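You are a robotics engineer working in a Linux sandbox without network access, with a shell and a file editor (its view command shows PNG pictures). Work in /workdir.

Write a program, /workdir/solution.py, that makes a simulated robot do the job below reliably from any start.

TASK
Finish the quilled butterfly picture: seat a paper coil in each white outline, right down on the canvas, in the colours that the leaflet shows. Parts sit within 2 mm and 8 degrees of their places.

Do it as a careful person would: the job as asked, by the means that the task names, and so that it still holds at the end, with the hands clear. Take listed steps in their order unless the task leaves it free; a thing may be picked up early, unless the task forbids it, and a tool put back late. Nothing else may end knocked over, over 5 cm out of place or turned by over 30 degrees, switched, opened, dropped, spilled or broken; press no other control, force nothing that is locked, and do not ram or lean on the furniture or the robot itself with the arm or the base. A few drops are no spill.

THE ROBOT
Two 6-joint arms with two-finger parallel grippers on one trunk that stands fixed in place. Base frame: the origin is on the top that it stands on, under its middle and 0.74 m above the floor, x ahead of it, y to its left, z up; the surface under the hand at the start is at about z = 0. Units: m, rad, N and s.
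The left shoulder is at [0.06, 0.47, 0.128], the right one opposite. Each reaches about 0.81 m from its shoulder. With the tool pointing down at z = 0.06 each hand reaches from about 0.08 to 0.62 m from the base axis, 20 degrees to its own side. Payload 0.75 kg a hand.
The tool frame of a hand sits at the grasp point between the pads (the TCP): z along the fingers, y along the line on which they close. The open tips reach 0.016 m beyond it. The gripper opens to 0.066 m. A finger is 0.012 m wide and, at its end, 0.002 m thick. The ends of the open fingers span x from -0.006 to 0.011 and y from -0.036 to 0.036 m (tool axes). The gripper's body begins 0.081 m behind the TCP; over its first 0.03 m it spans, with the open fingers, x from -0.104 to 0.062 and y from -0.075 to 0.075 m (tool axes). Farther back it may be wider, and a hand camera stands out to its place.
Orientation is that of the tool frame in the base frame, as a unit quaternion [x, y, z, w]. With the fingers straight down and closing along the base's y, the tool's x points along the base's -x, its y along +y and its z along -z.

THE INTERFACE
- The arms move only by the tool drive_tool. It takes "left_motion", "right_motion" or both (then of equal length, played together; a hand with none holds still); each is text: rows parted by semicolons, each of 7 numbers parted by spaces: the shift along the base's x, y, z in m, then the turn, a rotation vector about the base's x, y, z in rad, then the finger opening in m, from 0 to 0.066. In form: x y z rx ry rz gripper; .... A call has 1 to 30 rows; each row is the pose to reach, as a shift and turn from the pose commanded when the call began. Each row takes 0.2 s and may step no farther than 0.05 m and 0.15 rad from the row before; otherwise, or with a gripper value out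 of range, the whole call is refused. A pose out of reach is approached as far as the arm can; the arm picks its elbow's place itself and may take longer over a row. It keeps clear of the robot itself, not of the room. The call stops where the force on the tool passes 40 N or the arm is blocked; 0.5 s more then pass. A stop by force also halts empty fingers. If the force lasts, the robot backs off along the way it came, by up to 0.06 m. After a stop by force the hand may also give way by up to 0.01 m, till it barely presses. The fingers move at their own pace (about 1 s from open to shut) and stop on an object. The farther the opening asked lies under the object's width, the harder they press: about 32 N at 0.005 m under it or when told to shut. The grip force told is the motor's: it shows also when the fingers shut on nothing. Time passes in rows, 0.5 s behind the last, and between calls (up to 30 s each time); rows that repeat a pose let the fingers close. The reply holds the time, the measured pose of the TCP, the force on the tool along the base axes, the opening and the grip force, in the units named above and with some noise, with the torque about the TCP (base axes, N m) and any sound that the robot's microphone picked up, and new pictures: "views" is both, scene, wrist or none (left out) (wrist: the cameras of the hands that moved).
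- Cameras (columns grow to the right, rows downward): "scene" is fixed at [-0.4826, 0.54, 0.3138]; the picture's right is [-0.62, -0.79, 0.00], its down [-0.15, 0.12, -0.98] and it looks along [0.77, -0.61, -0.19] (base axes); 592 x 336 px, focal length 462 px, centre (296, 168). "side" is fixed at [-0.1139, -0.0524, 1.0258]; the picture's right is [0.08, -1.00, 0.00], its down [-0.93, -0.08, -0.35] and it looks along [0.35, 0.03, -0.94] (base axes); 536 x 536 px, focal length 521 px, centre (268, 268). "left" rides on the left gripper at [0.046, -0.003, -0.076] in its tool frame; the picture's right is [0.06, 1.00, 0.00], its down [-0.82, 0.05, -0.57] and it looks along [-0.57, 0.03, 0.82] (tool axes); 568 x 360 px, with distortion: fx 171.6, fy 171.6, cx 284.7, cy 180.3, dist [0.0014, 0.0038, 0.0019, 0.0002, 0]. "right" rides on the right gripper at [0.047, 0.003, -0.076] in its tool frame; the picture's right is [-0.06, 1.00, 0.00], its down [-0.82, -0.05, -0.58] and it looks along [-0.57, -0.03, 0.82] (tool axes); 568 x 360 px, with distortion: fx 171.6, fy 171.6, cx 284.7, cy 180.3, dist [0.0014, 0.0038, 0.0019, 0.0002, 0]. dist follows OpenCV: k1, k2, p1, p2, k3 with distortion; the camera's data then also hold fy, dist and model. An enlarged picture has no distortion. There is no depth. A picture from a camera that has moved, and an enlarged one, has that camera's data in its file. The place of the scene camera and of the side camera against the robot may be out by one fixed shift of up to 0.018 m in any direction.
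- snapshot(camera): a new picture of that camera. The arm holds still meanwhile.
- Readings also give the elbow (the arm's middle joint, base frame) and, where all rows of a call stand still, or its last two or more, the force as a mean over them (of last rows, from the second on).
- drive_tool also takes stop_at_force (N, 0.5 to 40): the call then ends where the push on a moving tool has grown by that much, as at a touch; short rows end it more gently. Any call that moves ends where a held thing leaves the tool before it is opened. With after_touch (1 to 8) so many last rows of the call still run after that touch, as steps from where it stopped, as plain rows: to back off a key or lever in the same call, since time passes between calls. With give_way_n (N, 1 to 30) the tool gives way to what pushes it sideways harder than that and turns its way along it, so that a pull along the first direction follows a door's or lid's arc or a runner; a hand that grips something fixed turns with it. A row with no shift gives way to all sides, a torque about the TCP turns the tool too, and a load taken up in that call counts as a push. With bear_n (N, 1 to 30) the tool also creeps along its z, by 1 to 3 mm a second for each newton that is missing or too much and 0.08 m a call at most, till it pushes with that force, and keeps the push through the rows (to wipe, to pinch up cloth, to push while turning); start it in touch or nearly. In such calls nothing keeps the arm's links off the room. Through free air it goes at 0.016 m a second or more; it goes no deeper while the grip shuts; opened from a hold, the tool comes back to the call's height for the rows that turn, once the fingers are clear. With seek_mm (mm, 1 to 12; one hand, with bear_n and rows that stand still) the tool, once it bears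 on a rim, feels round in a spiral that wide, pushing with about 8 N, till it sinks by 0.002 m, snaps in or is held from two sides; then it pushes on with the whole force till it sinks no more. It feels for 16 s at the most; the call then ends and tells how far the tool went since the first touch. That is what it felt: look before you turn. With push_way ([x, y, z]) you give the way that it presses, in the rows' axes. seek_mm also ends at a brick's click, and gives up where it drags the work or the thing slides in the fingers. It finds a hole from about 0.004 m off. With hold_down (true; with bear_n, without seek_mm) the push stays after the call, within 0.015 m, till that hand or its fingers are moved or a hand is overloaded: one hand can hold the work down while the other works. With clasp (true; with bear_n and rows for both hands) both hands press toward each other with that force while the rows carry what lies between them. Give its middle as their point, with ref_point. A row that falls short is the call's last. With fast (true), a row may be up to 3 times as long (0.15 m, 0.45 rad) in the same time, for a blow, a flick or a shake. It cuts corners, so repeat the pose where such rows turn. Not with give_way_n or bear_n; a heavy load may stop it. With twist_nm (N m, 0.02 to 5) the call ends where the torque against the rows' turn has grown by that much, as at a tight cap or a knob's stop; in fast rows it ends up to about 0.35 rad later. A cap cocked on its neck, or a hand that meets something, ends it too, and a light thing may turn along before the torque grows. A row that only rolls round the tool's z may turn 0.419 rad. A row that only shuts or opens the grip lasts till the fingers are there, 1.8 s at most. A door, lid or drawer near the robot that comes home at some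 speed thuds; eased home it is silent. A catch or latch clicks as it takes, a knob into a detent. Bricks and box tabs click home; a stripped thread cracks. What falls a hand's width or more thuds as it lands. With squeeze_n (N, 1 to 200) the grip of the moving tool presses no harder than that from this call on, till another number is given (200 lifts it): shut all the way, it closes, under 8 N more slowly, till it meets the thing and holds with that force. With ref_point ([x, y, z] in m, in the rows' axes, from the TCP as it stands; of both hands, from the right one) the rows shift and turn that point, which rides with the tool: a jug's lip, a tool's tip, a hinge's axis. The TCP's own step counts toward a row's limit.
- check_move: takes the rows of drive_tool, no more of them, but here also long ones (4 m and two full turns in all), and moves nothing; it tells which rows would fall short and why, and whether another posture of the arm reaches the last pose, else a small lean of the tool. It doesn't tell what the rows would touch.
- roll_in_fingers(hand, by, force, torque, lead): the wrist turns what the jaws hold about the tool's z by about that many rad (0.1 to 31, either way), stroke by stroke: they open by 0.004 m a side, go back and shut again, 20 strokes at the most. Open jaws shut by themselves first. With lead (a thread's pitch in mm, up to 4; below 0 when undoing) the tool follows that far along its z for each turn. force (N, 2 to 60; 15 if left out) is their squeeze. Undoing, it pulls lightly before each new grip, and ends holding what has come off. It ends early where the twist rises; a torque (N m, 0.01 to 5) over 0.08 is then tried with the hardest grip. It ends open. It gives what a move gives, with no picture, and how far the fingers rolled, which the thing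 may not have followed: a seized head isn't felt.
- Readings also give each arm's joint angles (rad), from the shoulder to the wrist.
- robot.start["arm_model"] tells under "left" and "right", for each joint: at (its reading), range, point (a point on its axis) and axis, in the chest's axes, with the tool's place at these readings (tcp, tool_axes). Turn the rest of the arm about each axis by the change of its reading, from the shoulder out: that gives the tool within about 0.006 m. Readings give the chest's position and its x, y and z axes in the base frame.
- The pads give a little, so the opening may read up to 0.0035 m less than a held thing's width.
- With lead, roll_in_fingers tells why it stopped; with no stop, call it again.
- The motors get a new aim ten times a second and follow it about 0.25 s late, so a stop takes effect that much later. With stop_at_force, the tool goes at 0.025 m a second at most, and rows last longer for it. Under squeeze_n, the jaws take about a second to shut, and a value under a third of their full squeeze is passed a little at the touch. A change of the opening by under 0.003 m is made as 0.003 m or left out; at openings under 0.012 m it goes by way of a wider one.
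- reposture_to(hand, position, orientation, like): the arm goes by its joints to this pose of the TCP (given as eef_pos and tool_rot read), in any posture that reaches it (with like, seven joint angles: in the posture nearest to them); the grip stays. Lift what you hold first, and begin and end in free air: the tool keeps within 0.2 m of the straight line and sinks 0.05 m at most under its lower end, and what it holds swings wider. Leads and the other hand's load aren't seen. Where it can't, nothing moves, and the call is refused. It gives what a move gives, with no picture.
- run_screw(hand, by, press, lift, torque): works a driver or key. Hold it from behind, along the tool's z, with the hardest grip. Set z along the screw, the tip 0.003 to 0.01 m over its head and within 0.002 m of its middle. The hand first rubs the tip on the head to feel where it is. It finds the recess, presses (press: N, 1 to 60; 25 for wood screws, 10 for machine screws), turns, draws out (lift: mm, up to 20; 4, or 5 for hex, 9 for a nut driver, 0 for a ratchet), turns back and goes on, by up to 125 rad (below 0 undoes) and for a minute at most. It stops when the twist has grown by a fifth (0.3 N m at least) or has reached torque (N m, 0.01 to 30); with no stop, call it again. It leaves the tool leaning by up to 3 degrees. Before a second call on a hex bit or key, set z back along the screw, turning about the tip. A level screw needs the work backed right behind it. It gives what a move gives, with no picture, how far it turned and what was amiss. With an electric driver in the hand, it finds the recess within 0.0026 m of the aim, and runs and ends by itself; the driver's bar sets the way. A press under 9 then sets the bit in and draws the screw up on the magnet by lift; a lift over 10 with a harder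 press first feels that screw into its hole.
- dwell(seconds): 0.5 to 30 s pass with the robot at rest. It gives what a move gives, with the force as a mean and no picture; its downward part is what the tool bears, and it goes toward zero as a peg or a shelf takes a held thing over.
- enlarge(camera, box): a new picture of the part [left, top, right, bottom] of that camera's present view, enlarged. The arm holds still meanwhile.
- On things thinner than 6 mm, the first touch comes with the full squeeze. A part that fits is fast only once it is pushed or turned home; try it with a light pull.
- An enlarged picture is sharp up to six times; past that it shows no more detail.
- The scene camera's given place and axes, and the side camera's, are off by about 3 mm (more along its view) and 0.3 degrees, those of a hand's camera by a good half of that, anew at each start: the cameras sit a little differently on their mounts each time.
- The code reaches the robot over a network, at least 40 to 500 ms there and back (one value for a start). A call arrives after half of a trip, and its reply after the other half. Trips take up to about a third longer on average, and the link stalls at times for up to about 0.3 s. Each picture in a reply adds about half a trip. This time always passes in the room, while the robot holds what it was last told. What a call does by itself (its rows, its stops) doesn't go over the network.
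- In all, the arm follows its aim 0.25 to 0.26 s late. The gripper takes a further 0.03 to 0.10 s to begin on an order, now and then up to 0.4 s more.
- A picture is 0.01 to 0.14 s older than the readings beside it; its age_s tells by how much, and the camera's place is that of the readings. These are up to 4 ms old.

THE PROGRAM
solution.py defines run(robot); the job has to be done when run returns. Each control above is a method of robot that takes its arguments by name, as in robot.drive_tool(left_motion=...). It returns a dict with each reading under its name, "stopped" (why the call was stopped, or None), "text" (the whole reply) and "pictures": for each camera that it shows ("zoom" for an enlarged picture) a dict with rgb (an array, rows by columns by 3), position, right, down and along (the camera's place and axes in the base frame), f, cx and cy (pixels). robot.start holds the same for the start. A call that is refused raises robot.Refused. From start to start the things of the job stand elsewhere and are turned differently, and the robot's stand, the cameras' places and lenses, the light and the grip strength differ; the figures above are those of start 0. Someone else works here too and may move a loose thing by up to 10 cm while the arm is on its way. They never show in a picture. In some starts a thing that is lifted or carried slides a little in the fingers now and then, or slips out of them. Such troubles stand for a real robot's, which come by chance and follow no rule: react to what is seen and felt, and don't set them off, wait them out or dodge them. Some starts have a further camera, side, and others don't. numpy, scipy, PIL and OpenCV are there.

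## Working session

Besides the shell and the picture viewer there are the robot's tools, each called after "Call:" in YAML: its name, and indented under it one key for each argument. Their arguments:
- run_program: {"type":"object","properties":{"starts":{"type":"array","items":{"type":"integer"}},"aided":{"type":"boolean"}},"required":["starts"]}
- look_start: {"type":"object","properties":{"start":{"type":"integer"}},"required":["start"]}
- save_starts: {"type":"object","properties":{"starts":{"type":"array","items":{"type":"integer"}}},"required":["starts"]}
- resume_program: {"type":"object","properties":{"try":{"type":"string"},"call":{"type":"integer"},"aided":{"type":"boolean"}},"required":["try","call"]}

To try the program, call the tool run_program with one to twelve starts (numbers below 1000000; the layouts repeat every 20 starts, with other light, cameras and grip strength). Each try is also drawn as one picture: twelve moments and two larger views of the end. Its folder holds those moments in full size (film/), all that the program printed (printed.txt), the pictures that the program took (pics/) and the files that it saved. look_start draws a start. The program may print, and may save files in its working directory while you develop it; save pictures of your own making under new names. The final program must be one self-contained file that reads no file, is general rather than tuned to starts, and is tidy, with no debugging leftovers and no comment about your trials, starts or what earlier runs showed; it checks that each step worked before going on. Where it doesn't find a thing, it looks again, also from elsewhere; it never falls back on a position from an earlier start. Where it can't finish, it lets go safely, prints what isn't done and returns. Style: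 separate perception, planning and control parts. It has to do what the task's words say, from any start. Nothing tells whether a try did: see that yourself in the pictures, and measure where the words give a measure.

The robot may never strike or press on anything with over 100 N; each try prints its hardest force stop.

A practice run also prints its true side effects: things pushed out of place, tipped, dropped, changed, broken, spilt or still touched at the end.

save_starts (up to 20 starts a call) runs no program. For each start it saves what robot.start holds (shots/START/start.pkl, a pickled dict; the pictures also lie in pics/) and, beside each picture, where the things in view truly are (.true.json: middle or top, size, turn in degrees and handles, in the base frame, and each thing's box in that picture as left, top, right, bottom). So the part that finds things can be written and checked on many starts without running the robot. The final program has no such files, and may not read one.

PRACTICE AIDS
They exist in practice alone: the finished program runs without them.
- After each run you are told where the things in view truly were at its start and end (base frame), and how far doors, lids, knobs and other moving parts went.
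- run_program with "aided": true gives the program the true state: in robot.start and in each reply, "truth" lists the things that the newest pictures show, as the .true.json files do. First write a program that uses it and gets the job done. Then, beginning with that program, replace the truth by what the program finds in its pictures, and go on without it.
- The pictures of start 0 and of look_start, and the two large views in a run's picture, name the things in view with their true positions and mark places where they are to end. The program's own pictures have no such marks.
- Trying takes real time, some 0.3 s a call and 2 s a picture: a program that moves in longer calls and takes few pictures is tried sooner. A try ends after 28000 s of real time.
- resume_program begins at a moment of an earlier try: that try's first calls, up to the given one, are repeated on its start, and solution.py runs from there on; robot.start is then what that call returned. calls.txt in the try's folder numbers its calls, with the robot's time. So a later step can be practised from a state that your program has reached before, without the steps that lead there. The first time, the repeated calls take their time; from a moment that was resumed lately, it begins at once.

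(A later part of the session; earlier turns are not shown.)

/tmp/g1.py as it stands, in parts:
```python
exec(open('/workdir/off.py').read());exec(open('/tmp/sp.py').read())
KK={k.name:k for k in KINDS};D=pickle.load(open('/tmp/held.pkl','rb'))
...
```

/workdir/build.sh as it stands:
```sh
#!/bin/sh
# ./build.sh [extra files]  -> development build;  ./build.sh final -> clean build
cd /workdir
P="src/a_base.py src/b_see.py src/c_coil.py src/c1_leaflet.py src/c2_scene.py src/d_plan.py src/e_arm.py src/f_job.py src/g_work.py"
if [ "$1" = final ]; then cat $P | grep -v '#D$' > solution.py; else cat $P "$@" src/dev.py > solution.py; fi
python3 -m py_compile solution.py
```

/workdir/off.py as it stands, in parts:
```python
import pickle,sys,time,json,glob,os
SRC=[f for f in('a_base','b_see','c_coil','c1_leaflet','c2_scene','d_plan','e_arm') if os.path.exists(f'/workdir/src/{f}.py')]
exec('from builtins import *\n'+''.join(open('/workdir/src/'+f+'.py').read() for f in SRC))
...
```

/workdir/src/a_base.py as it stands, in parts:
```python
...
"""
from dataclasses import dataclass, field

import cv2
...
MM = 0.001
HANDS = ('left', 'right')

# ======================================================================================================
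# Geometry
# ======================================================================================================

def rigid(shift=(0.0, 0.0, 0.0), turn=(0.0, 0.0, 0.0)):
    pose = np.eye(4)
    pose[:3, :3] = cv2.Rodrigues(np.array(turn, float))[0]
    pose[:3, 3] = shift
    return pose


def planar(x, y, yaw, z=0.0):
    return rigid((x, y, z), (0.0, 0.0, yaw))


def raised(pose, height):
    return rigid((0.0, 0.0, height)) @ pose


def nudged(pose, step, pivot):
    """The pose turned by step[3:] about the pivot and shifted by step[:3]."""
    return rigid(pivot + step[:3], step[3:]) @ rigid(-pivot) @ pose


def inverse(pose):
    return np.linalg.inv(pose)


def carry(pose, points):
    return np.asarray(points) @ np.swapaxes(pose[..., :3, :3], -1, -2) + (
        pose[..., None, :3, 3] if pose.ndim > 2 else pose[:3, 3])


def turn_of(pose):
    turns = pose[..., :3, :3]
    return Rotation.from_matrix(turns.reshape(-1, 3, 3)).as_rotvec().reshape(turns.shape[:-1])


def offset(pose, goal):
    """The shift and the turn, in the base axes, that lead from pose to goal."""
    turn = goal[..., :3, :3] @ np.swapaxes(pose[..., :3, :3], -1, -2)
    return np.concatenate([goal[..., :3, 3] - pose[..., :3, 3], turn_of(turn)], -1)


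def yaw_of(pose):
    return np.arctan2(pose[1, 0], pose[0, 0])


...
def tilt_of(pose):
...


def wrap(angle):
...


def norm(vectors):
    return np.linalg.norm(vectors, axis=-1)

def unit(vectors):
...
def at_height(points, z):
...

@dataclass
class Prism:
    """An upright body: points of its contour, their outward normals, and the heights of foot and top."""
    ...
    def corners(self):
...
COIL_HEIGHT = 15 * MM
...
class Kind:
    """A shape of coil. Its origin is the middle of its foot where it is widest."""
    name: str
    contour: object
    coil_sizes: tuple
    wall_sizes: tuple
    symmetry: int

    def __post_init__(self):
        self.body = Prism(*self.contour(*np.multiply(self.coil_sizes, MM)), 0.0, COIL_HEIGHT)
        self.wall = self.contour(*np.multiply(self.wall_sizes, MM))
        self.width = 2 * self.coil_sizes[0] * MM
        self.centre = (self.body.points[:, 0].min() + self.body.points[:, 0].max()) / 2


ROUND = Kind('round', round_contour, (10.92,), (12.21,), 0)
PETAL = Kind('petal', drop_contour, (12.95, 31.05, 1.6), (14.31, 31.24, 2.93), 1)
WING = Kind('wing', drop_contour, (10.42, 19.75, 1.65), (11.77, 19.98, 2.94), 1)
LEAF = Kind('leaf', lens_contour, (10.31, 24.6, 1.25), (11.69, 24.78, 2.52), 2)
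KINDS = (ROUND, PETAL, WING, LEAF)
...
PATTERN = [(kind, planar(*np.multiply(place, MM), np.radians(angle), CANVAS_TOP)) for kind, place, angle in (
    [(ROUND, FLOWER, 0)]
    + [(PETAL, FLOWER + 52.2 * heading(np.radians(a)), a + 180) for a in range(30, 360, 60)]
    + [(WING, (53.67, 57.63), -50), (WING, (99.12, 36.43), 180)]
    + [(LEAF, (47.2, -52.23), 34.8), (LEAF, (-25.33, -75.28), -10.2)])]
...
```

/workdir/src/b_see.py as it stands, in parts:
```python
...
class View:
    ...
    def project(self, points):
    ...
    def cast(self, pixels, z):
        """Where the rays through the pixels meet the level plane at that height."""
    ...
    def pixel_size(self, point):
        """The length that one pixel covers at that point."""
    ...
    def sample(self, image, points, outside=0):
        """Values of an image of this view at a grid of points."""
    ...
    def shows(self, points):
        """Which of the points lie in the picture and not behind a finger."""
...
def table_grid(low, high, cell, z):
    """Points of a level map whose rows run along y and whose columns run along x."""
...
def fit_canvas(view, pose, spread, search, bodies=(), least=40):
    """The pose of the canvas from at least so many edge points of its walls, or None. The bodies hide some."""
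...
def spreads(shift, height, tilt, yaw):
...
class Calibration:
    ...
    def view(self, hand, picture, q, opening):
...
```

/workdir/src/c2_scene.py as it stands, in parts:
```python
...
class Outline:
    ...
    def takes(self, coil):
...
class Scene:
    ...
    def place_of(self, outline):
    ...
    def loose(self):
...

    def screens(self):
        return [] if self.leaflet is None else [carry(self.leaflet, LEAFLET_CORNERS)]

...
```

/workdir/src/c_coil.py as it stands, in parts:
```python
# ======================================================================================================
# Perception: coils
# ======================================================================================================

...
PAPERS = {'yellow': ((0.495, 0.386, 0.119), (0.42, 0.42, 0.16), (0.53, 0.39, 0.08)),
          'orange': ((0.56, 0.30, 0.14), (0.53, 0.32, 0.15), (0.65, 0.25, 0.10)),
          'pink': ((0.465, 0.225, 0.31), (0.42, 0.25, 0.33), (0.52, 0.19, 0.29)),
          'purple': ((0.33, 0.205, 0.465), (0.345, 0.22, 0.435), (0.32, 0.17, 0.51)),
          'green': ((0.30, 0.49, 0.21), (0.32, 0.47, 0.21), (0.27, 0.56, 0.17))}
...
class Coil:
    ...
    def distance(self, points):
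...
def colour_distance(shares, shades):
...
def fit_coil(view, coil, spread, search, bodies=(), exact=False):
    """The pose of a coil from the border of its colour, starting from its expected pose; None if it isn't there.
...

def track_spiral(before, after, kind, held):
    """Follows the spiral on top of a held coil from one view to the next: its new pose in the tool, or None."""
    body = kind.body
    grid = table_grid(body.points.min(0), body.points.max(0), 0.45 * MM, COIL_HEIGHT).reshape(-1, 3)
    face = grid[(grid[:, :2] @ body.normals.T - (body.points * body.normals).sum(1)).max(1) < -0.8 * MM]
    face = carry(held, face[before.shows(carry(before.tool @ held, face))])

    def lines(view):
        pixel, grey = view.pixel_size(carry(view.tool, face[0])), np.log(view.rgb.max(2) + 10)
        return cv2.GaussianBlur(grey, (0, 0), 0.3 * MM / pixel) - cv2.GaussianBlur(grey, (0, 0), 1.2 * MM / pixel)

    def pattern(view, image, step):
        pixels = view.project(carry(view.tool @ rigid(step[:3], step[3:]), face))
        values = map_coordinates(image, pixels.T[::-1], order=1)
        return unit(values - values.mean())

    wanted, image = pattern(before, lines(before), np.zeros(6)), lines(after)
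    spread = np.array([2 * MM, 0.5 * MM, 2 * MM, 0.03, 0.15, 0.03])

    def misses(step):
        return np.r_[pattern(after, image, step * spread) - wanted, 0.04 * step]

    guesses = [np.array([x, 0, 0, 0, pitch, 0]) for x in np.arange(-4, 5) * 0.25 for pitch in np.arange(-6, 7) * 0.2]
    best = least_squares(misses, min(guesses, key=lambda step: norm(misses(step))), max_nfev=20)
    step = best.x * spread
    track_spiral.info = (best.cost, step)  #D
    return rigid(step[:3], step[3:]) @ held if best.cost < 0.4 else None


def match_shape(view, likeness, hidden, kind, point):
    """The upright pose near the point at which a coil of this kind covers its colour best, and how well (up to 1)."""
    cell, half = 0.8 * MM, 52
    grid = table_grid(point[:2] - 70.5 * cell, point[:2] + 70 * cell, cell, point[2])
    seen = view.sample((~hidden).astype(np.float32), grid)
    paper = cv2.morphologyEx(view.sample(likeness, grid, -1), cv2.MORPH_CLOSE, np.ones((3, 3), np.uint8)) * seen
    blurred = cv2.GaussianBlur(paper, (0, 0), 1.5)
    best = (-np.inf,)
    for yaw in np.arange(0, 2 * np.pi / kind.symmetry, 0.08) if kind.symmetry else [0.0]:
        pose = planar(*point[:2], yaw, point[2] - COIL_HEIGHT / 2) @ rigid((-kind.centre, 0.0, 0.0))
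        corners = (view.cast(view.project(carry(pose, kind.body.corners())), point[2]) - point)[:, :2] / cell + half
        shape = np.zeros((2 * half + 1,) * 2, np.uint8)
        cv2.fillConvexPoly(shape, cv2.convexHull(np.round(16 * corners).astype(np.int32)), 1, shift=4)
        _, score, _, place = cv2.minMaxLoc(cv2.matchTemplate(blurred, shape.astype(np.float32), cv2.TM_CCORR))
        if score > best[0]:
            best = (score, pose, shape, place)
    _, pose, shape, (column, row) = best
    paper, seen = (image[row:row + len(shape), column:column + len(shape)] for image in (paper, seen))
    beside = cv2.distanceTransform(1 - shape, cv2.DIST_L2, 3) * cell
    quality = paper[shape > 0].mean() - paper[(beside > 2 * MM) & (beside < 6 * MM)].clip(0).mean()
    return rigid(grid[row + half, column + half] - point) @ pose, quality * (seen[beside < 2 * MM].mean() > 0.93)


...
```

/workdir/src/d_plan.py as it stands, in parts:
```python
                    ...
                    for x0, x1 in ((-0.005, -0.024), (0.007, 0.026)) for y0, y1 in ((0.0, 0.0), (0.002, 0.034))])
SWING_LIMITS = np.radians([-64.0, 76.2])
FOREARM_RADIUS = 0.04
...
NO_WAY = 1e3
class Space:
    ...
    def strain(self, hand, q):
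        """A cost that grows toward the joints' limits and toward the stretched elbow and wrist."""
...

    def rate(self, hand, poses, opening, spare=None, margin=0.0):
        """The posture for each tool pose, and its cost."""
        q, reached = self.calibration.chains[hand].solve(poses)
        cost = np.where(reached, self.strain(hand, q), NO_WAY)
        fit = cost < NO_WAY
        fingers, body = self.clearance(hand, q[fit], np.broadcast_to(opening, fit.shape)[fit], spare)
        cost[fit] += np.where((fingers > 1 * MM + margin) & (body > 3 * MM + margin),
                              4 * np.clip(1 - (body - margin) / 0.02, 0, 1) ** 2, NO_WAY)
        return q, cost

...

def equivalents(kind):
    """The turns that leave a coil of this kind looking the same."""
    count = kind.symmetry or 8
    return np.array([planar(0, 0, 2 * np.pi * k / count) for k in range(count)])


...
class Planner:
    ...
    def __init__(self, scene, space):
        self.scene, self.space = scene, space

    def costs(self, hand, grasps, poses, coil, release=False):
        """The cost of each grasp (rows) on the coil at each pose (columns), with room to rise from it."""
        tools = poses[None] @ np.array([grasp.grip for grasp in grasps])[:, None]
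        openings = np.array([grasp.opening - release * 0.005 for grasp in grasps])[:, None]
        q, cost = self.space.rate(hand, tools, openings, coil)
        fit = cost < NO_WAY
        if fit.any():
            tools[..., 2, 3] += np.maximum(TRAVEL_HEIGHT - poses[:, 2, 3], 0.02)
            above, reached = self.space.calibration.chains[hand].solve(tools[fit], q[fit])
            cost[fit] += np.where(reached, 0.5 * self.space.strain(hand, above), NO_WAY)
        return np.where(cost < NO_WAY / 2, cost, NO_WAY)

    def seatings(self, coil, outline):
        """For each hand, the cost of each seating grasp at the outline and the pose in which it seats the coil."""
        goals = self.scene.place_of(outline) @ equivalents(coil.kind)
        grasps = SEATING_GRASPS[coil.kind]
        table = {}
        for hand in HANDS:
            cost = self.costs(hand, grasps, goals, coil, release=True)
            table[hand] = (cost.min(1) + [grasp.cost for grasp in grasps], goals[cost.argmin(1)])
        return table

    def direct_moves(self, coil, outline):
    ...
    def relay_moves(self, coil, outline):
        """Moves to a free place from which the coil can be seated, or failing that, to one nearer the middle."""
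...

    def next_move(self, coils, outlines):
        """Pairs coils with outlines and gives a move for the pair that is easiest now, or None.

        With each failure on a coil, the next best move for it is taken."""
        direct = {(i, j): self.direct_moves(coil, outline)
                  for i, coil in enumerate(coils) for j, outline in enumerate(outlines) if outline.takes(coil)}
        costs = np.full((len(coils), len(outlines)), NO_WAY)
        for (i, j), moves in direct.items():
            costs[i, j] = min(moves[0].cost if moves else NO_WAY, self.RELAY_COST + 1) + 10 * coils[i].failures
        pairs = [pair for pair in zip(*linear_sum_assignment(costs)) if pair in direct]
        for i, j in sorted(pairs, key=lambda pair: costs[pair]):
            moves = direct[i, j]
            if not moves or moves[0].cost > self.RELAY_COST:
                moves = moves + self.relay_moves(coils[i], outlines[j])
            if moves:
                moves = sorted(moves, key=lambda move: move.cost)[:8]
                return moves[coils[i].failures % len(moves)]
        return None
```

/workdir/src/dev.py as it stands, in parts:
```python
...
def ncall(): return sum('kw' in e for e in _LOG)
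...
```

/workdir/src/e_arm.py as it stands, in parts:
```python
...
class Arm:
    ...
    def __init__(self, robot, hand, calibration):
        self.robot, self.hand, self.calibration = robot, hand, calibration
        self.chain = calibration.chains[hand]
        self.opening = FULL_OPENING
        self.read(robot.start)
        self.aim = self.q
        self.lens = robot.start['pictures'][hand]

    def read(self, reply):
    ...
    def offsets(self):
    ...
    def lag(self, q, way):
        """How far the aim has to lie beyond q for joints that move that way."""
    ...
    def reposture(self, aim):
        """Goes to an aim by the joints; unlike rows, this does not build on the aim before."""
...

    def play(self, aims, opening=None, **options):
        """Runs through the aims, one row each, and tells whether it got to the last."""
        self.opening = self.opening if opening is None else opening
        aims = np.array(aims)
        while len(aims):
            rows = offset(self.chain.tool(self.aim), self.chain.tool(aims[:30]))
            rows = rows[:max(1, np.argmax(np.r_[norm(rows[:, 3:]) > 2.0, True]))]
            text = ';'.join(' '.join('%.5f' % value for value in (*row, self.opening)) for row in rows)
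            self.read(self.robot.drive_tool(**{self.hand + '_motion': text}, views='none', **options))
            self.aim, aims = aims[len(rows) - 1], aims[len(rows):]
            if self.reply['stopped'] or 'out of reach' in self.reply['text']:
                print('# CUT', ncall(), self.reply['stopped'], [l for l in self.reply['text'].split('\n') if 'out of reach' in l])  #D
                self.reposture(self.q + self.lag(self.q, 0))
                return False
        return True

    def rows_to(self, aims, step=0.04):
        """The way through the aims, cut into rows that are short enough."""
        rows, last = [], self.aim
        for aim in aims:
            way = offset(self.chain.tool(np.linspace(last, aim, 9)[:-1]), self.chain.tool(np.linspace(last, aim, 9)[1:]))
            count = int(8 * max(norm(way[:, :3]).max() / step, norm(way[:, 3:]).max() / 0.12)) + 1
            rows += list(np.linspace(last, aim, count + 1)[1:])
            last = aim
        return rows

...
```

```bash
cd /workdir && python3 - <<'EOF'
import re
def sub(path, old, new, count=1):
    s=open(path).read(); assert s.count(old)>=1, (path, old); open(path,'w').write(s.replace(old,new,count))
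def cut(path, start, end, new=''):
    s=open(path).read(); i=s.index(start); j=s.index(end,i); open(path,'w').write(s[:i]+new+s[j:])

# kinds know their symmetries and the phase of their spiral
sub('src/a_base.py', """    symmetry: int

""", """    symmetry: int
    spiral_phase: float

""")
sub('src/a_base.py', """ + self.body.points[:, 0].max()) / 2
""", """ + self.body.points[:, 0].max()) / 2
        self.face = np.array([self.centre, 0.0, COIL_HEIGHT])
        count = self.symmetry or 8
        self.equivalents = np.array([planar(0, 0, 2 * np.pi * k / count) for k in range(count)])
""")
sub('src/a_base.py', '''    """A shape of coil. Its origin is the middle of its foot where it is widest."""''',
 '''    """A shape of coil. Its origin is the middle of its foot where it is widest.

    Its equivalents are turns that leave the shape as it is; symmetry counts them, with 0 for any turn."""''')
sub('src/a_base.py', "(12.21,), 0)", "(12.21,), 0, 0.0)")
sub('src/a_base.py', "2.93), 1)", "2.93), 1, 0.0)")
sub('src/a_base.py', "2.94), 1)", "2.94), 1, 0.02)")
sub('src/a_base.py', "2.52), 2)", "2.52), 2, 0.108)")
cut('src/d_plan.py', "def equivalents(kind):", "@dataclass\nclass Move")
sub('src/d_plan.py', "@ equivalents(coil.kind)", "@ coil.kind.equivalents")
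cut('src/c_coil.py', "def track_spiral(", "def match_shape(")
sub('src/c_coil.py', "# Perception: coils\n", "# Perception: coils by their colours and shapes\n")
open('src/c0_spiral.py','w').write('''

# ======================================================================================================
# Perception: coils from close by, by the spirals on their faces
# ======================================================================================================

class Spiral:
    """The turns of paper on the face of a coil, as a pattern of pale lines on a grid in the coil's frame.

    Each turn is the contour, scaled down; sense is -1 for a coil that lies the other face up."""
    CELL = 0.35 * MM
    PITCH = 0.157

    def __init__(self, kind, sense):
        body = kind.body
        self.grid = table_grid(body.points.min(0), body.points.max(0), self.CELL, COIL_HEIGHT)
        points = self.grid[..., :2] * (1, sense)
        support = (body.points * body.normals).sum(1) - 0.4 * MM
        scales = points @ body.normals.T / support
        scale, reach = scales.max(-1), support[scales.argmax(-1)]
        bearings = np.arctan2(body.points[:, 1], body.points[:, 0])
        sides = norm(body.points - np.roll(body.points, 1, 0))
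        lead = np.unwrap(2 * np.pi * np.cumsum(sides) / sides.sum() - bearings)
        bearing = np.arctan2(points[..., 1], points[..., 0])
        ahead, at_tip = (np.interp(angle, bearings, lead, period=2 * np.pi) for angle in (bearing, 0.0))
        turns = scale / self.PITCH - kind.spiral_phase - (bearing + ahead - at_tip) / (2 * np.pi)
        beside = np.where(scale < 1, np.minimum(np.abs(turns - np.round(turns)) * self.PITCH, 1 - scale), scale - 1)
        lines = np.exp(-0.5 * (beside * reach / (0.45 * MM)) ** 2)
        self.face = (1 - scale) * reach > 0.5 * MM
        self.lines = np.float32((lines - cv2.GaussianBlur(lines, (0, 0), 1.2 * MM / self.CELL)) * self.face)

    def match(self, view, image, pose, search):
        """Shifts the face in its own plane to where it fits the image best, and gives the score and the pose."""
        margin = int(search / self.CELL)
        low, high = self.grid[0, 0, :2] - margin * self.CELL, self.grid[-1, -1, :2] + (margin + 0.5) * self.CELL
        plane = view.sample(image, carry(pose, table_grid(low, high, self.CELL, COIL_HEIGHT)))
        _, score, _, place = cv2.minMaxLoc(cv2.matchTemplate(plane, self.lines, cv2.TM_CCORR))
        return score, pose @ rigid((*np.subtract(place, margin) * self.CELL, 0.0))

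    def refine(self, view, image, pose, spread):
        """The best correlation of the lines with the image near the pose, and the pose that has it."""
        points, wanted = carry(pose, self.grid[self.face]), self.lines[self.face]
        shown = view.shows(points)
        if shown.mean() < 0.4:
            return 0.0, pose
        points, wanted = points[shown], unit(wanted[shown] - wanted[shown].mean())
        pivot = points.mean(0)

        def misses(step):
            pixels = view.project(carry(nudged(np.eye(4), step * spread, pivot), points))
            values = map_coordinates(image, pixels.T[::-1], order=1, output=float)
            return np.r_[unit(values - values.mean()) - wanted, 0.02 * step]

        best = least_squares(misses, np.zeros(6), max_nfev=15, ftol=1e-4)
        return 1 - best.cost, nudged(pose, best.x * spread, pivot)


SPIRALS = {kind: (Spiral(kind, 1), Spiral(kind, -1)) for kind in KINDS}


def pale_lines(view, point):
    pixel, grey = view.pixel_size(point), np.log(view.rgb.max(2) + 10)
    lines = cv2.GaussianBlur(grey, (0, 0), 0.25 * MM / pixel) - cv2.GaussianBlur(grey, (0, 0), 1.2 * MM / pixel)
    lines[view.fingers] = 0
    return lines


def face_colour(view, kind, pose):
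    """The colour of paper that comes nearest to what the view shows on the face of a coil at that pose."""
    points = carry(pose, SPIRALS[kind][0].grid[SPIRALS[kind][0].face])
    rgb = view.sample(view.rgb, points[None])[0, view.shows(points)].mean(0) + 3
    return min(PAPERS, key=lambda colour: colour_distance(rgb / rgb.sum(), PAPERS[colour]))


def fit_spiral(view, coil, spread):
    """The pose of a coil that is within the spread of where it is thought to be; None if it isn't there."""
    def steps(limit, step):
        return step * np.arange(-int(limit / step), int(limit / step) + 1)

    kind, image = coil.kind, pale_lines(view, coil.middle)
    coarse = np.clip(image, -image.std(), image.std())
    yaws, tilts = steps(spread[5] if kind.symmetry else 0.0, 0.06), steps(spread[3], 0.12)
    guesses = [coil.pose @ rigid(kind.face, (roll, pitch, 0.0)) @ planar(0, 0, yaw) @ rigid(-kind.face) @ same
               for yaw in yaws for roll in tilts for pitch in tilts for same in kind.equivalents]
    for spiral in SPIRALS[kind]:
        _, pose = max((spiral.match(view, coarse, guess, spread[0]) for guess in guesses), key=lambda match: match[0])
        score, pose = spiral.refine(view, image, pose, np.r_[spread[:5], spread[5] if kind.symmetry else 1.0])
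        fit_spiral.score = score if spiral is SPIRALS[kind][0] else max(score, fit_spiral.score)  #D
        if score > 0.6 and face_colour(view, kind, pose) == coil.colour:
            turn = yaw_of(inverse(coil.pose) @ pose)
            unseen = turn - wrap(turn * kind.symmetry) / kind.symmetry if kind.symmetry else turn
            return pose @ planar(0, 0, -unseen)
    return None


def foot_height(coil, goal):
    """How far the highest point of the coil's foot is above where the goal has the foot."""
    return carry(inverse(goal) @ coil.pose, at_height(coil.kind.body.points, 0.0))[:, 2].max()


def looks_seated(view, coil, goal):
    """Whether the coil lies level on the canvas in its outline. One that rests on the wall is higher or tips."""
    face = carry(goal, coil.kind.face)
    aside = view.cast(view.project(carry(coil.pose, coil.kind.face)), face[2]) - face
    print('    seated? aside %.1f tilt %.1f foot %.1f' % (norm(aside) * 1e3, 57.3 * tilt_of(inverse(goal) @ coil.pose), foot_height(coil, goal) * 1e3))  #D
    return norm(aside) < 2.5 * MM and tilt_of(inverse(goal) @ coil.pose) < 0.07 and foot_height(coil, goal) < 3.3 * MM
''')
sub('build.sh','src/c_coil.py ','src/c_coil.py src/c0_spiral.py ')
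sub('off.py',"'c_coil',","'c_coil','c0_spiral',")
EOF
cat > /tmp/h8.py <<'EOF'
__name__='x'
exec(open('/tmp/g1.py').read().replace(";exec(open('/tmp/sp.py').read())",""))
import collections
S=collections.defaultdict(list);sp=spreads(4*MM,2*MM,.06,.07)
for a,d in zip(D,D[1:]):
    if d['what']=='held' or 'canvas' not in d: continue
    k=d['k'];P=fit_spiral(d['v'],Coil(k,d['colour'],d['pose']),sp)
    if P is None: print('miss',d['run'],d['n'],fit_spiral.score);continue
    X=[P];s=fit_spiral.score
    if d['what']=='contact':
        P0=fit_spiral(a['v'],Coil(k,d['colour'],a['pose']),sp)
        for w in(spreads(.5*MM,.5*MM,.01,.01),spreads(1*MM,1*MM,.02,.02),spreads(3*MM,1.5*MM,.05,.1)):
            f=fit_coil(a['v'],Coil(k,d['colour'],P0),w,1.5*MM,a['bodies'],True);X.append(P@inverse(P0)@(f.pose if f else P0))
    i=np.argmin([norm((d['canvas']@p)[:2,3]-P[:2,3]) for _,p in PATTERN])
    f=fit_canvas(d['v'],d['canvas'],spreads(1.5*MM,1*MM,.004,.004),2.5*MM,[carry(P,Prism(k.body.points,None,8*MM,COIL_HEIGHT).corners())],12)
    if not f: continue
    goal=f.pose@PATTERN[i][1];c=(k.centre,0,0);v=goal[:3,3]-d['v'].eye;A=planar(0,0,np.arctan2(v[1],v[0]))[:3,:3]
    r=[np.r_[(carry(x,c)-carry(goal,c))@A*1e3,np.cross([0,0,1],x[:3,2]-goal[:3,2]+[0,0,1])[:2]@A[:2,:2]*57.3,s] for x in X]
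    if r[-1][2]<1.2 or d['what']=='confirm': S[d['what'],k.name].append(r)
for k,R in sorted(S.items()):
    R=np.array(R);print(k,len(R))
    for j in range(R.shape[1]): print('   ',R[:,j].mean(0).round(2),R[:,j].std(0).round(2))
EOF
OMP_NUM_THREADS=1 python3 /tmp/h8.py
```

```text
('confirm', 'leaf') 21
    [-0.4  -0.07 -0.06 -0.1   0.67  0.92] [0.43 0.41 0.37 0.57 0.64 0.02]
('confirm', 'petal') 69
    [ 0.13  0.08 -0.07  0.09 -0.19  0.92] [0.43 0.36 0.2  0.16 0.3  0.02]
('confirm', 'round') 12
    [-0.04 -0.06 -0.44  0.04  0.35  0.9 ] [0.33 0.2  0.7  0.22 0.22 0.02]
('confirm', 'wing') 21
    [ 0.12  0.16 -0.02  0.27  0.36  0.9 ] [0.47 0.25 0.18 0.17 0.31 0.02]
('contact', 'leaf') 15
    [-0.06  0.18 -0.04  0.13 -0.13  0.89] [0.46 0.32 0.23 0.7  0.91 0.02]
    [ 0.15  0.17 -0.25  0.09 -0.02  0.89] [0.32 0.27 0.17 0.6  0.68 0.02]
    [ 0.2   0.16 -0.36  0.06 -0.02  0.89] [0.31 0.27 0.21 0.51 0.47 0.02]
    [ 0.23  0.15 -0.44  0.07 -0.14  0.89] [0.32 0.27 0.16 0.44 0.36 0.02]
('contact', 'petal') 69
    [ 0.8   0.04 -0.66 -0.18 -0.99  0.89] [0.42 0.39 0.48 0.48 0.55 0.02]
    [ 0.52  0.05 -0.51 -0.15 -0.96  0.89] [0.38 0.39 0.48 0.44 0.53 0.02]
    [ 0.45  0.05 -0.34 -0.13 -0.98  0.89] [0.37 0.39 0.49 0.4  0.51 0.02]
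    [ 0.44  0.05 -0.26 -0.12 -1.18  0.89] [0.37 0.39 0.48 0.39 0.5  0.02]
('contact', 'round') 12
    [ 0.1  -0.08 -0.39  0.31  0.25  0.84] [0.6  0.21 0.85 0.36 0.86 0.03]
    [ 0.15 -0.1  -0.5   0.27  0.22  0.84] [0.43 0.22 0.55 0.35 0.77 0.03]
    [ 0.18 -0.11 -0.56  0.18  0.19  0.84] [0.35 0.22 0.32 0.35 0.72 0.03]
    [ 0.19 -0.12 -0.55 -0.04  0.07  0.84] [0.33 0.22 0.34 0.39 0.68 0.03]
('contact', 'wing') 21
    [0.08 0.13 0.12 0.01 0.1  0.87] [0.53 0.24 0.32 0.55 0.32 0.02]
    [0.14 0.13 0.03 0.02 0.08 0.87] [0.54 0.24 0.33 0.55 0.32 0.02]
    [ 0.17  0.13 -0.04  0.04  0.1   0.87] [0.54 0.24 0.34 0.54 0.32 0.02]
    [ 0.22  0.15 -0.11  0.24  0.14  0.87] [0.51 0.24 0.23 0.4  0.59 0.02]
```

```bash
cd /workdir && cat > /tmp/ed.py <<'EOF'
def sub(path, old, new, count=1):
    s=open(path).read(); assert s.count(old)>=1, (path, old); open(path,'w').write(s.replace(old,new,count))
def cut(path, start, end, new=''):
    s=open(path).read(); i=s.index(start); j=s.index(end,i) if end else len(s); open(path,'w').write(s[:i]+new+s[j:])
EOF
python3 - <<'EOF'
exec(open('/tmp/ed.py').read())
P='src/d_plan.py'
sub(P, """SWING_LIMITS =""", """# The robot stops a hand short of its arm's foot: points of the hand, and how near to that foot each may come.
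GUARDED = np.array([(0.002, 0.005, 0.009), (0.001, 0.005, -0.047), (-0.003, 0.065, -0.134), (-0.011, 0.0, -0.148)])
GUARD_DISTANCES = np.array([0.12, 0.144, 0.152, 0.191])
ARM_FOOT_HEIGHT = 0.042
SWING_LIMITS =""")
sub(P, '''    def rate(self, hand, poses''', '''    def crowding(self, hand, q, opening):
        """A cost that grows toward the places at which the robot stops the hand short of the foot of its arm."""
        chain = self.calibration.chains[hand]
        foot = carry(inverse(chain.tool(q - self.calibration.offsets(hand))), [(*chain.shoulder[:2], ARM_FOOT_HEIGHT)])
        foot[..., 1] = np.abs(foot[..., 1])
        points = GUARDED + np.asarray(opening)[..., None, None] / 2 * np.outer((1, 1, 0, 0), (0, 1, 0))
        room = (norm(points - foot) - GUARD_DISTANCES).min(-1)
        return np.where(room > -8 * MM, 12 * np.clip(1 - room / 0.02, 0, None) ** 2, NO_WAY)

    def rate(self, hand, poses''')
sub(P, """        cost = np.where(reached, self.strain(hand, q), NO_WAY)
""", """        cost = np.where(reached, self.strain(hand, q) + self.crowding(hand, q, opening), NO_WAY)
""")
sub(P, """        self.scene, self.space = scene, space

    def costs""", """        self.scene, self.space = scene, space
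        self.setbacks = {hand: [] for hand in HANDS}

    def avoid(self, hand, tool):
        \"\"\"Makes tool poses like this one, at which something went wrong, cost more from now on.\"\"\"
        self.setbacks[hand].append(tool)

    def costs""")
sub(P, """        if fit.any():
            tools[..., 2, 3]""", """        if fit.any():
            for tool in self.setbacks[hand]:
                change = offset(tool, tools[fit])
                cost[fit] += 5 * np.exp(-(norm(change[:, :3]) / 0.02) ** 2 - (norm(change[:, 3:]) / 0.3) ** 2)
            tools[..., 2, 3]""")
cut(P, "    def next_move(self, coils", None, '''    def next_move(self, coils, outlines):
        """Pairs coils with outlines and gives the best move for the pair that is easiest now, or None."""
        direct = {(i, j): self.direct_moves(coil, outline)
                  for i, coil in enumerate(coils) for j, outline in enumerate(outlines)
                  if outline.takes(coil) and not self.scene.is_covered(outline, coil)}
        costs = np.full((len(coils), len(outlines)), NO_WAY)
        for (i, j), moves in direct.items():
            costs[i, j] = min(moves[0].cost if moves else NO_WAY, self.RELAY_COST + 1) + 10 * coils[i].failures
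        pairs = [pair for pair in zip(*linear_sum_assignment(costs)) if pair in direct]
        for i, j in sorted(pairs, key=lambda pair: costs[pair]):
            moves = direct[i, j]
            if not moves or moves[0].cost > self.RELAY_COST:
                moves = moves + self.relay_moves(coils[i], outlines[j])
            if moves:
                return min(moves, key=lambda move: move.cost)
        return None
''')
sub('src/c2_scene.py', "    def screens(self):", '''    def is_covered(self, outline, spare):
        """Whether a loose coil other than the spared one lies in the way of the outline."""
        rim = carry(self.place_of(outline), at_height(outline.kind.body.points, 0.0))
        return any(coil.distance(rim).min() < 1 * MM for coil in self.loose() if coil is not spare)

    def screens(self):''')

A='src/e_arm.py'
sub(A, """        self.aim = self.q
        self.lens""", """        self.aim, self.adrift = self.q, False
        self.lens""")
cut(A, "    def play(self", "    def rows_to", '''    def regain_aim(self):
        """After a call that was cut short the aim is not known exactly, until a reposture sets it anew."""
        self.aim = self.q + self.lag(self.q, 0)
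        with suppress(self.robot.Refused):
            self.reposture(self.aim)
            self.adrift = False

    def play(self, aims, opening=None, **options):
        """Runs through the aims, one row each, and tells whether it got to the last."""
        self.opening = self.opening if opening is None else opening
        aims, cut = np.array(aims), False
        while len(aims) and not cut:
            rows = offset(self.chain.tool(self.aim), self.chain.tool(aims[:30]))
            rows = rows[:max(1, np.argmax(np.r_[norm(rows[:, 3:]) > 2.0, True]))]
            text = ';'.join(' '.join('%.5f' % value for value in (*row, self.opening)) for row in rows)
            self.read(self.robot.drive_tool(**{self.hand + '_motion': text}, views='none', **options))
            self.aim, aims = aims[len(rows) - 1], aims[len(rows):]
            cut = bool(self.reply['stopped']) or 'out of reach' in self.reply['text']
            if cut: print('# CUT', ncall(), self.reply['stopped'], [l for l in self.reply['text'].split('\\n') if 'out of reach' in l])  #D
        self.adrift = self.adrift or cut
        if self.adrift:
            self.regain_aim()
        return not cut

''')
sub('src/a_base.py', "from dataclasses import dataclass, field\n", "from contextlib import suppress\nfrom dataclasses import dataclass, field\n")
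EOF
grep -n "out of reach" -r runs/026_start25/trace.txt | head -3 | cut -c1-400; grep -c DROP runs/02[56]*/trace.txt; sed -n 1,60p runs/026_start22/trace.txt | cut -c1-170
```

```text
88:# CUT 151 None ["right hand out of reach, approached as far as the arm can: row 2 (row 2: the arm would meet the robot's body; short by 0.005 m and 0.017 rad)"]
91:# CUT 154 None ["right hand out of reach, approached as far as the arm can: row 3 (row 3: the arm would meet the robot's body; short by 0.006 m and 0.0 rad)"]
92:# CUT 156 None ["right hand out of reach, approached as far as the arm can: row 3 (row 3: the arm would meet the robot's body; short by 0.007 m and 0.0 rad)"]
runs/025_start0/trace.txt:0
runs/025_start8/trace.txt:0
runs/026_start21/trace.txt:0
runs/026_start22/trace.txt:0
runs/026_start23/trace.txt:0
runs/026_start24/trace.txt:0
runs/026_start25/trace.txt:0
runs/026_start26/trace.txt:0
runs/026_start27/trace.txt:0
runs/026_start29/trace.txt:0
runs/026_start30/trace.txt:0
runs/026_start31/trace.txt:0
===== 49 left round yellow cost 0.00 0 [206.75 139.2   -0.3    0.     0.     0.  ] [  1.    0.   24.5   0.  180.    0. ]
    52 fit (48, 0.85) [-0.45  1.69 -0.49  0.02 -0.1  -0.  ]
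    54 fit (48, 0.88) [ 0.29 -0.31 -0.65  0.06 -0.06 -0.  ]
    stage [  0.37  -0.67 -20.58  -0.05  -0.02   0.09]
    down [-0.29  0.66  1.01 -0.04 -0.03  0.11]
    grip 0.0204 19.0
    58 fit (30, 1.0) [ 0.18 -0.17 -0.44 -0.22 -0.36  0.  ]
  -- 59 [0. 0.]
    61 fit (30, 1.0) [0.03 0.55 0.74 0.65 0.27 0.  ]
    canvas (158, 1.0) [-0.04  0.31  0.09  0.07 -0.09  0.12]
    63 fit (31, 1.0) [-0.03  0.06  0.14  0.07  0.3  -0.  ]
    canvas (150, 1.0) [ 0.36 -0.65  0.82  0.01 -0.01 -0.22]
    hover [  0.17  -0.4  -16.65   0.04  -0.3    0.08] tips 5.6
    lower [-0.01  0.03  7.54 -0.31 -0.04  0.23] [2.9, -3.7, 3.6]
    lower [-0.38 -0.29 -1.57 -0.31 -0.04  0.22] [4.1, -5.8, 10.2]
    66 contact [-0.38 -0.29 -1.57 -0.31 -0.04  0.22] foot -1.6..-1.5 cost 0.05 [-0. -0. -0. -0. -0. -0.]
    canvas (217, 1.0) [-0.64  0.48 -1.65  0.    0.06  0.2 ]
===== 69 left petal purple cost 0.00 3 [353.17 145.53  -0.3    0.     0.    -1.04] [  1.    0.   24.5   0.  180.    0. ]
    71 fit (53, 1.0) [-0.93  1.6   0.19  0.1   0.06  0.57]
    73 fit (53, 1.0) [-0.1   0.35  0.16  0.09  0.05  0.24]
    stage [ -1.26   1.34 -19.47   0.05   0.14   0.39]
    down [ 0.44 -0.44  0.78  0.06  0.13  0.41]
    grip 0.0241 19.3
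    77 fit (39, 1.0) [ 0.12  1.17 -0.64  0.4   0.19 -0.76]
  -- 78 [0. 0.]
    81 fit (21, 1.0) [-0.13 -0.15 -0.37 -0.73  0.3   0.34]
    canvas (73, 0.99) [-0.   -0.37  0.27 -0.07  0.03  0.1 ]
    83 fit (23, 1.0) [ 0.02  0.    0.06 -0.05  0.51 -0.43]
    canvas (57, 0.98) [ 0.16 -0.27  0.56 -0.04  0.01  0.12]
    hover [ -0.67  -0.13 -15.59   0.17  -0.28   0.31] tips 6.8
    lower [ 0.31 -0.34  8.38 -0.17 -0.29 -0.57] [2.4, -3.3, 3.6]
    lower [ 0.93  0.36 -1.04 -0.17 -0.29 -0.73] [2.0, -2.9, 4.8]
    86 contact [ 0.92  0.36 -1.04 -0.16 -0.31 -0.73] foot -1.1..-0.9 cost 0.03 [ 0.02  0.    0.01 -0.   -0.02 -0.01]
    canvas (65, 1.0) [-0.05  0.32 -0.84 -0.01 -0.11 -0.15]
===== 89 left petal pink cost 0.00 4 [364.05 327.9   -0.3    0.     0.    89.31] [  1.    0.   24.5   0.  180.    0. ]
    92 fit (53, 1.0) [-1.12 -0.42  0.26 -0.07  0.02 -0.59]
    94 fit (53, 1.0) [ 0.33  0.3   0.5  -0.07  0.    0.3 ]
    stage [ -0.32   0.69 -19.15   0.1    0.41   0.08]
    down [-0.42  0.33  0.35  0.02  0.33  0.34]
    grip 0.0241 17.4
    98 fit (41, 1.0) [ 0.31  0.8  -0.36  0.06 -0.1   0.08]
  -- 99 [0. 0.]
    102 fit (20, 1.0) [ 0.01  0.01 -0.38 -0.71 -0.54  0.19]
    canvas (72, 1.0) [ 0.2  -0.06  0.37 -0.09 -0.04  0.07]
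    104 fit (25, 1.0) [-0.04  0.02  0.24 -0.36  0.28 -0.3 ]
    canvas (60, 1.0) [-0.08  0.11  0.07 -0.01 -0.03  0.  ]
    hover [ -2.07   0.94 -18.4    0.61   0.16   0.25] tips 8.2
    lower [ 1.    0.45  9.09 -0.21 -0.76 -0.42] [1.2, -2.3, 3.5]
    lower [ 0.11  0.07 -0.71 -0.16 -0.86 -0.43] [3.2, -4.0, 11.3]
    107 contact [ 0.1   0.07 -0.7  -0.15 -0.97 -0.42] foot -0.9..-0.1 cost 0.03 [ 0.06 -0.   -0.01 -0.01 -0.11 -0.01]
    canvas (57, 1.0) [ 0.03 -0.57 -0.45 -0.01  0.02 -0.02]
===== 110 left petal pink cost 0.00 5 [427.6  330.98  -0.3    0.     0.   -88.81] [  1.    0.   24.5   0.  180.    0. ]
    112 fit (53, 0.98) [-0.7  -0.88  0.17  0.05 -0.   -2.49]
    114 fit (53, 1.0) [-0.42  0.82  0.29  0.04  0.01  0.25]
    stage [ -0.59  -0.33 -18.57  -0.11  -0.12  -0.17]
    down [ 0.02 -0.19  0.5  -0.11 -0.13  0.01]
    grip 0.0241 17.5
    118 fit (40, 1.0) [-0.84 -0.28 -0.78 -0.31  0.37  0.67]
  -- 119 [0. 0.]
    121 fit (20, 1.0) [-0.02  0.04  0.01  0.56 -0.86 -0.09]
```

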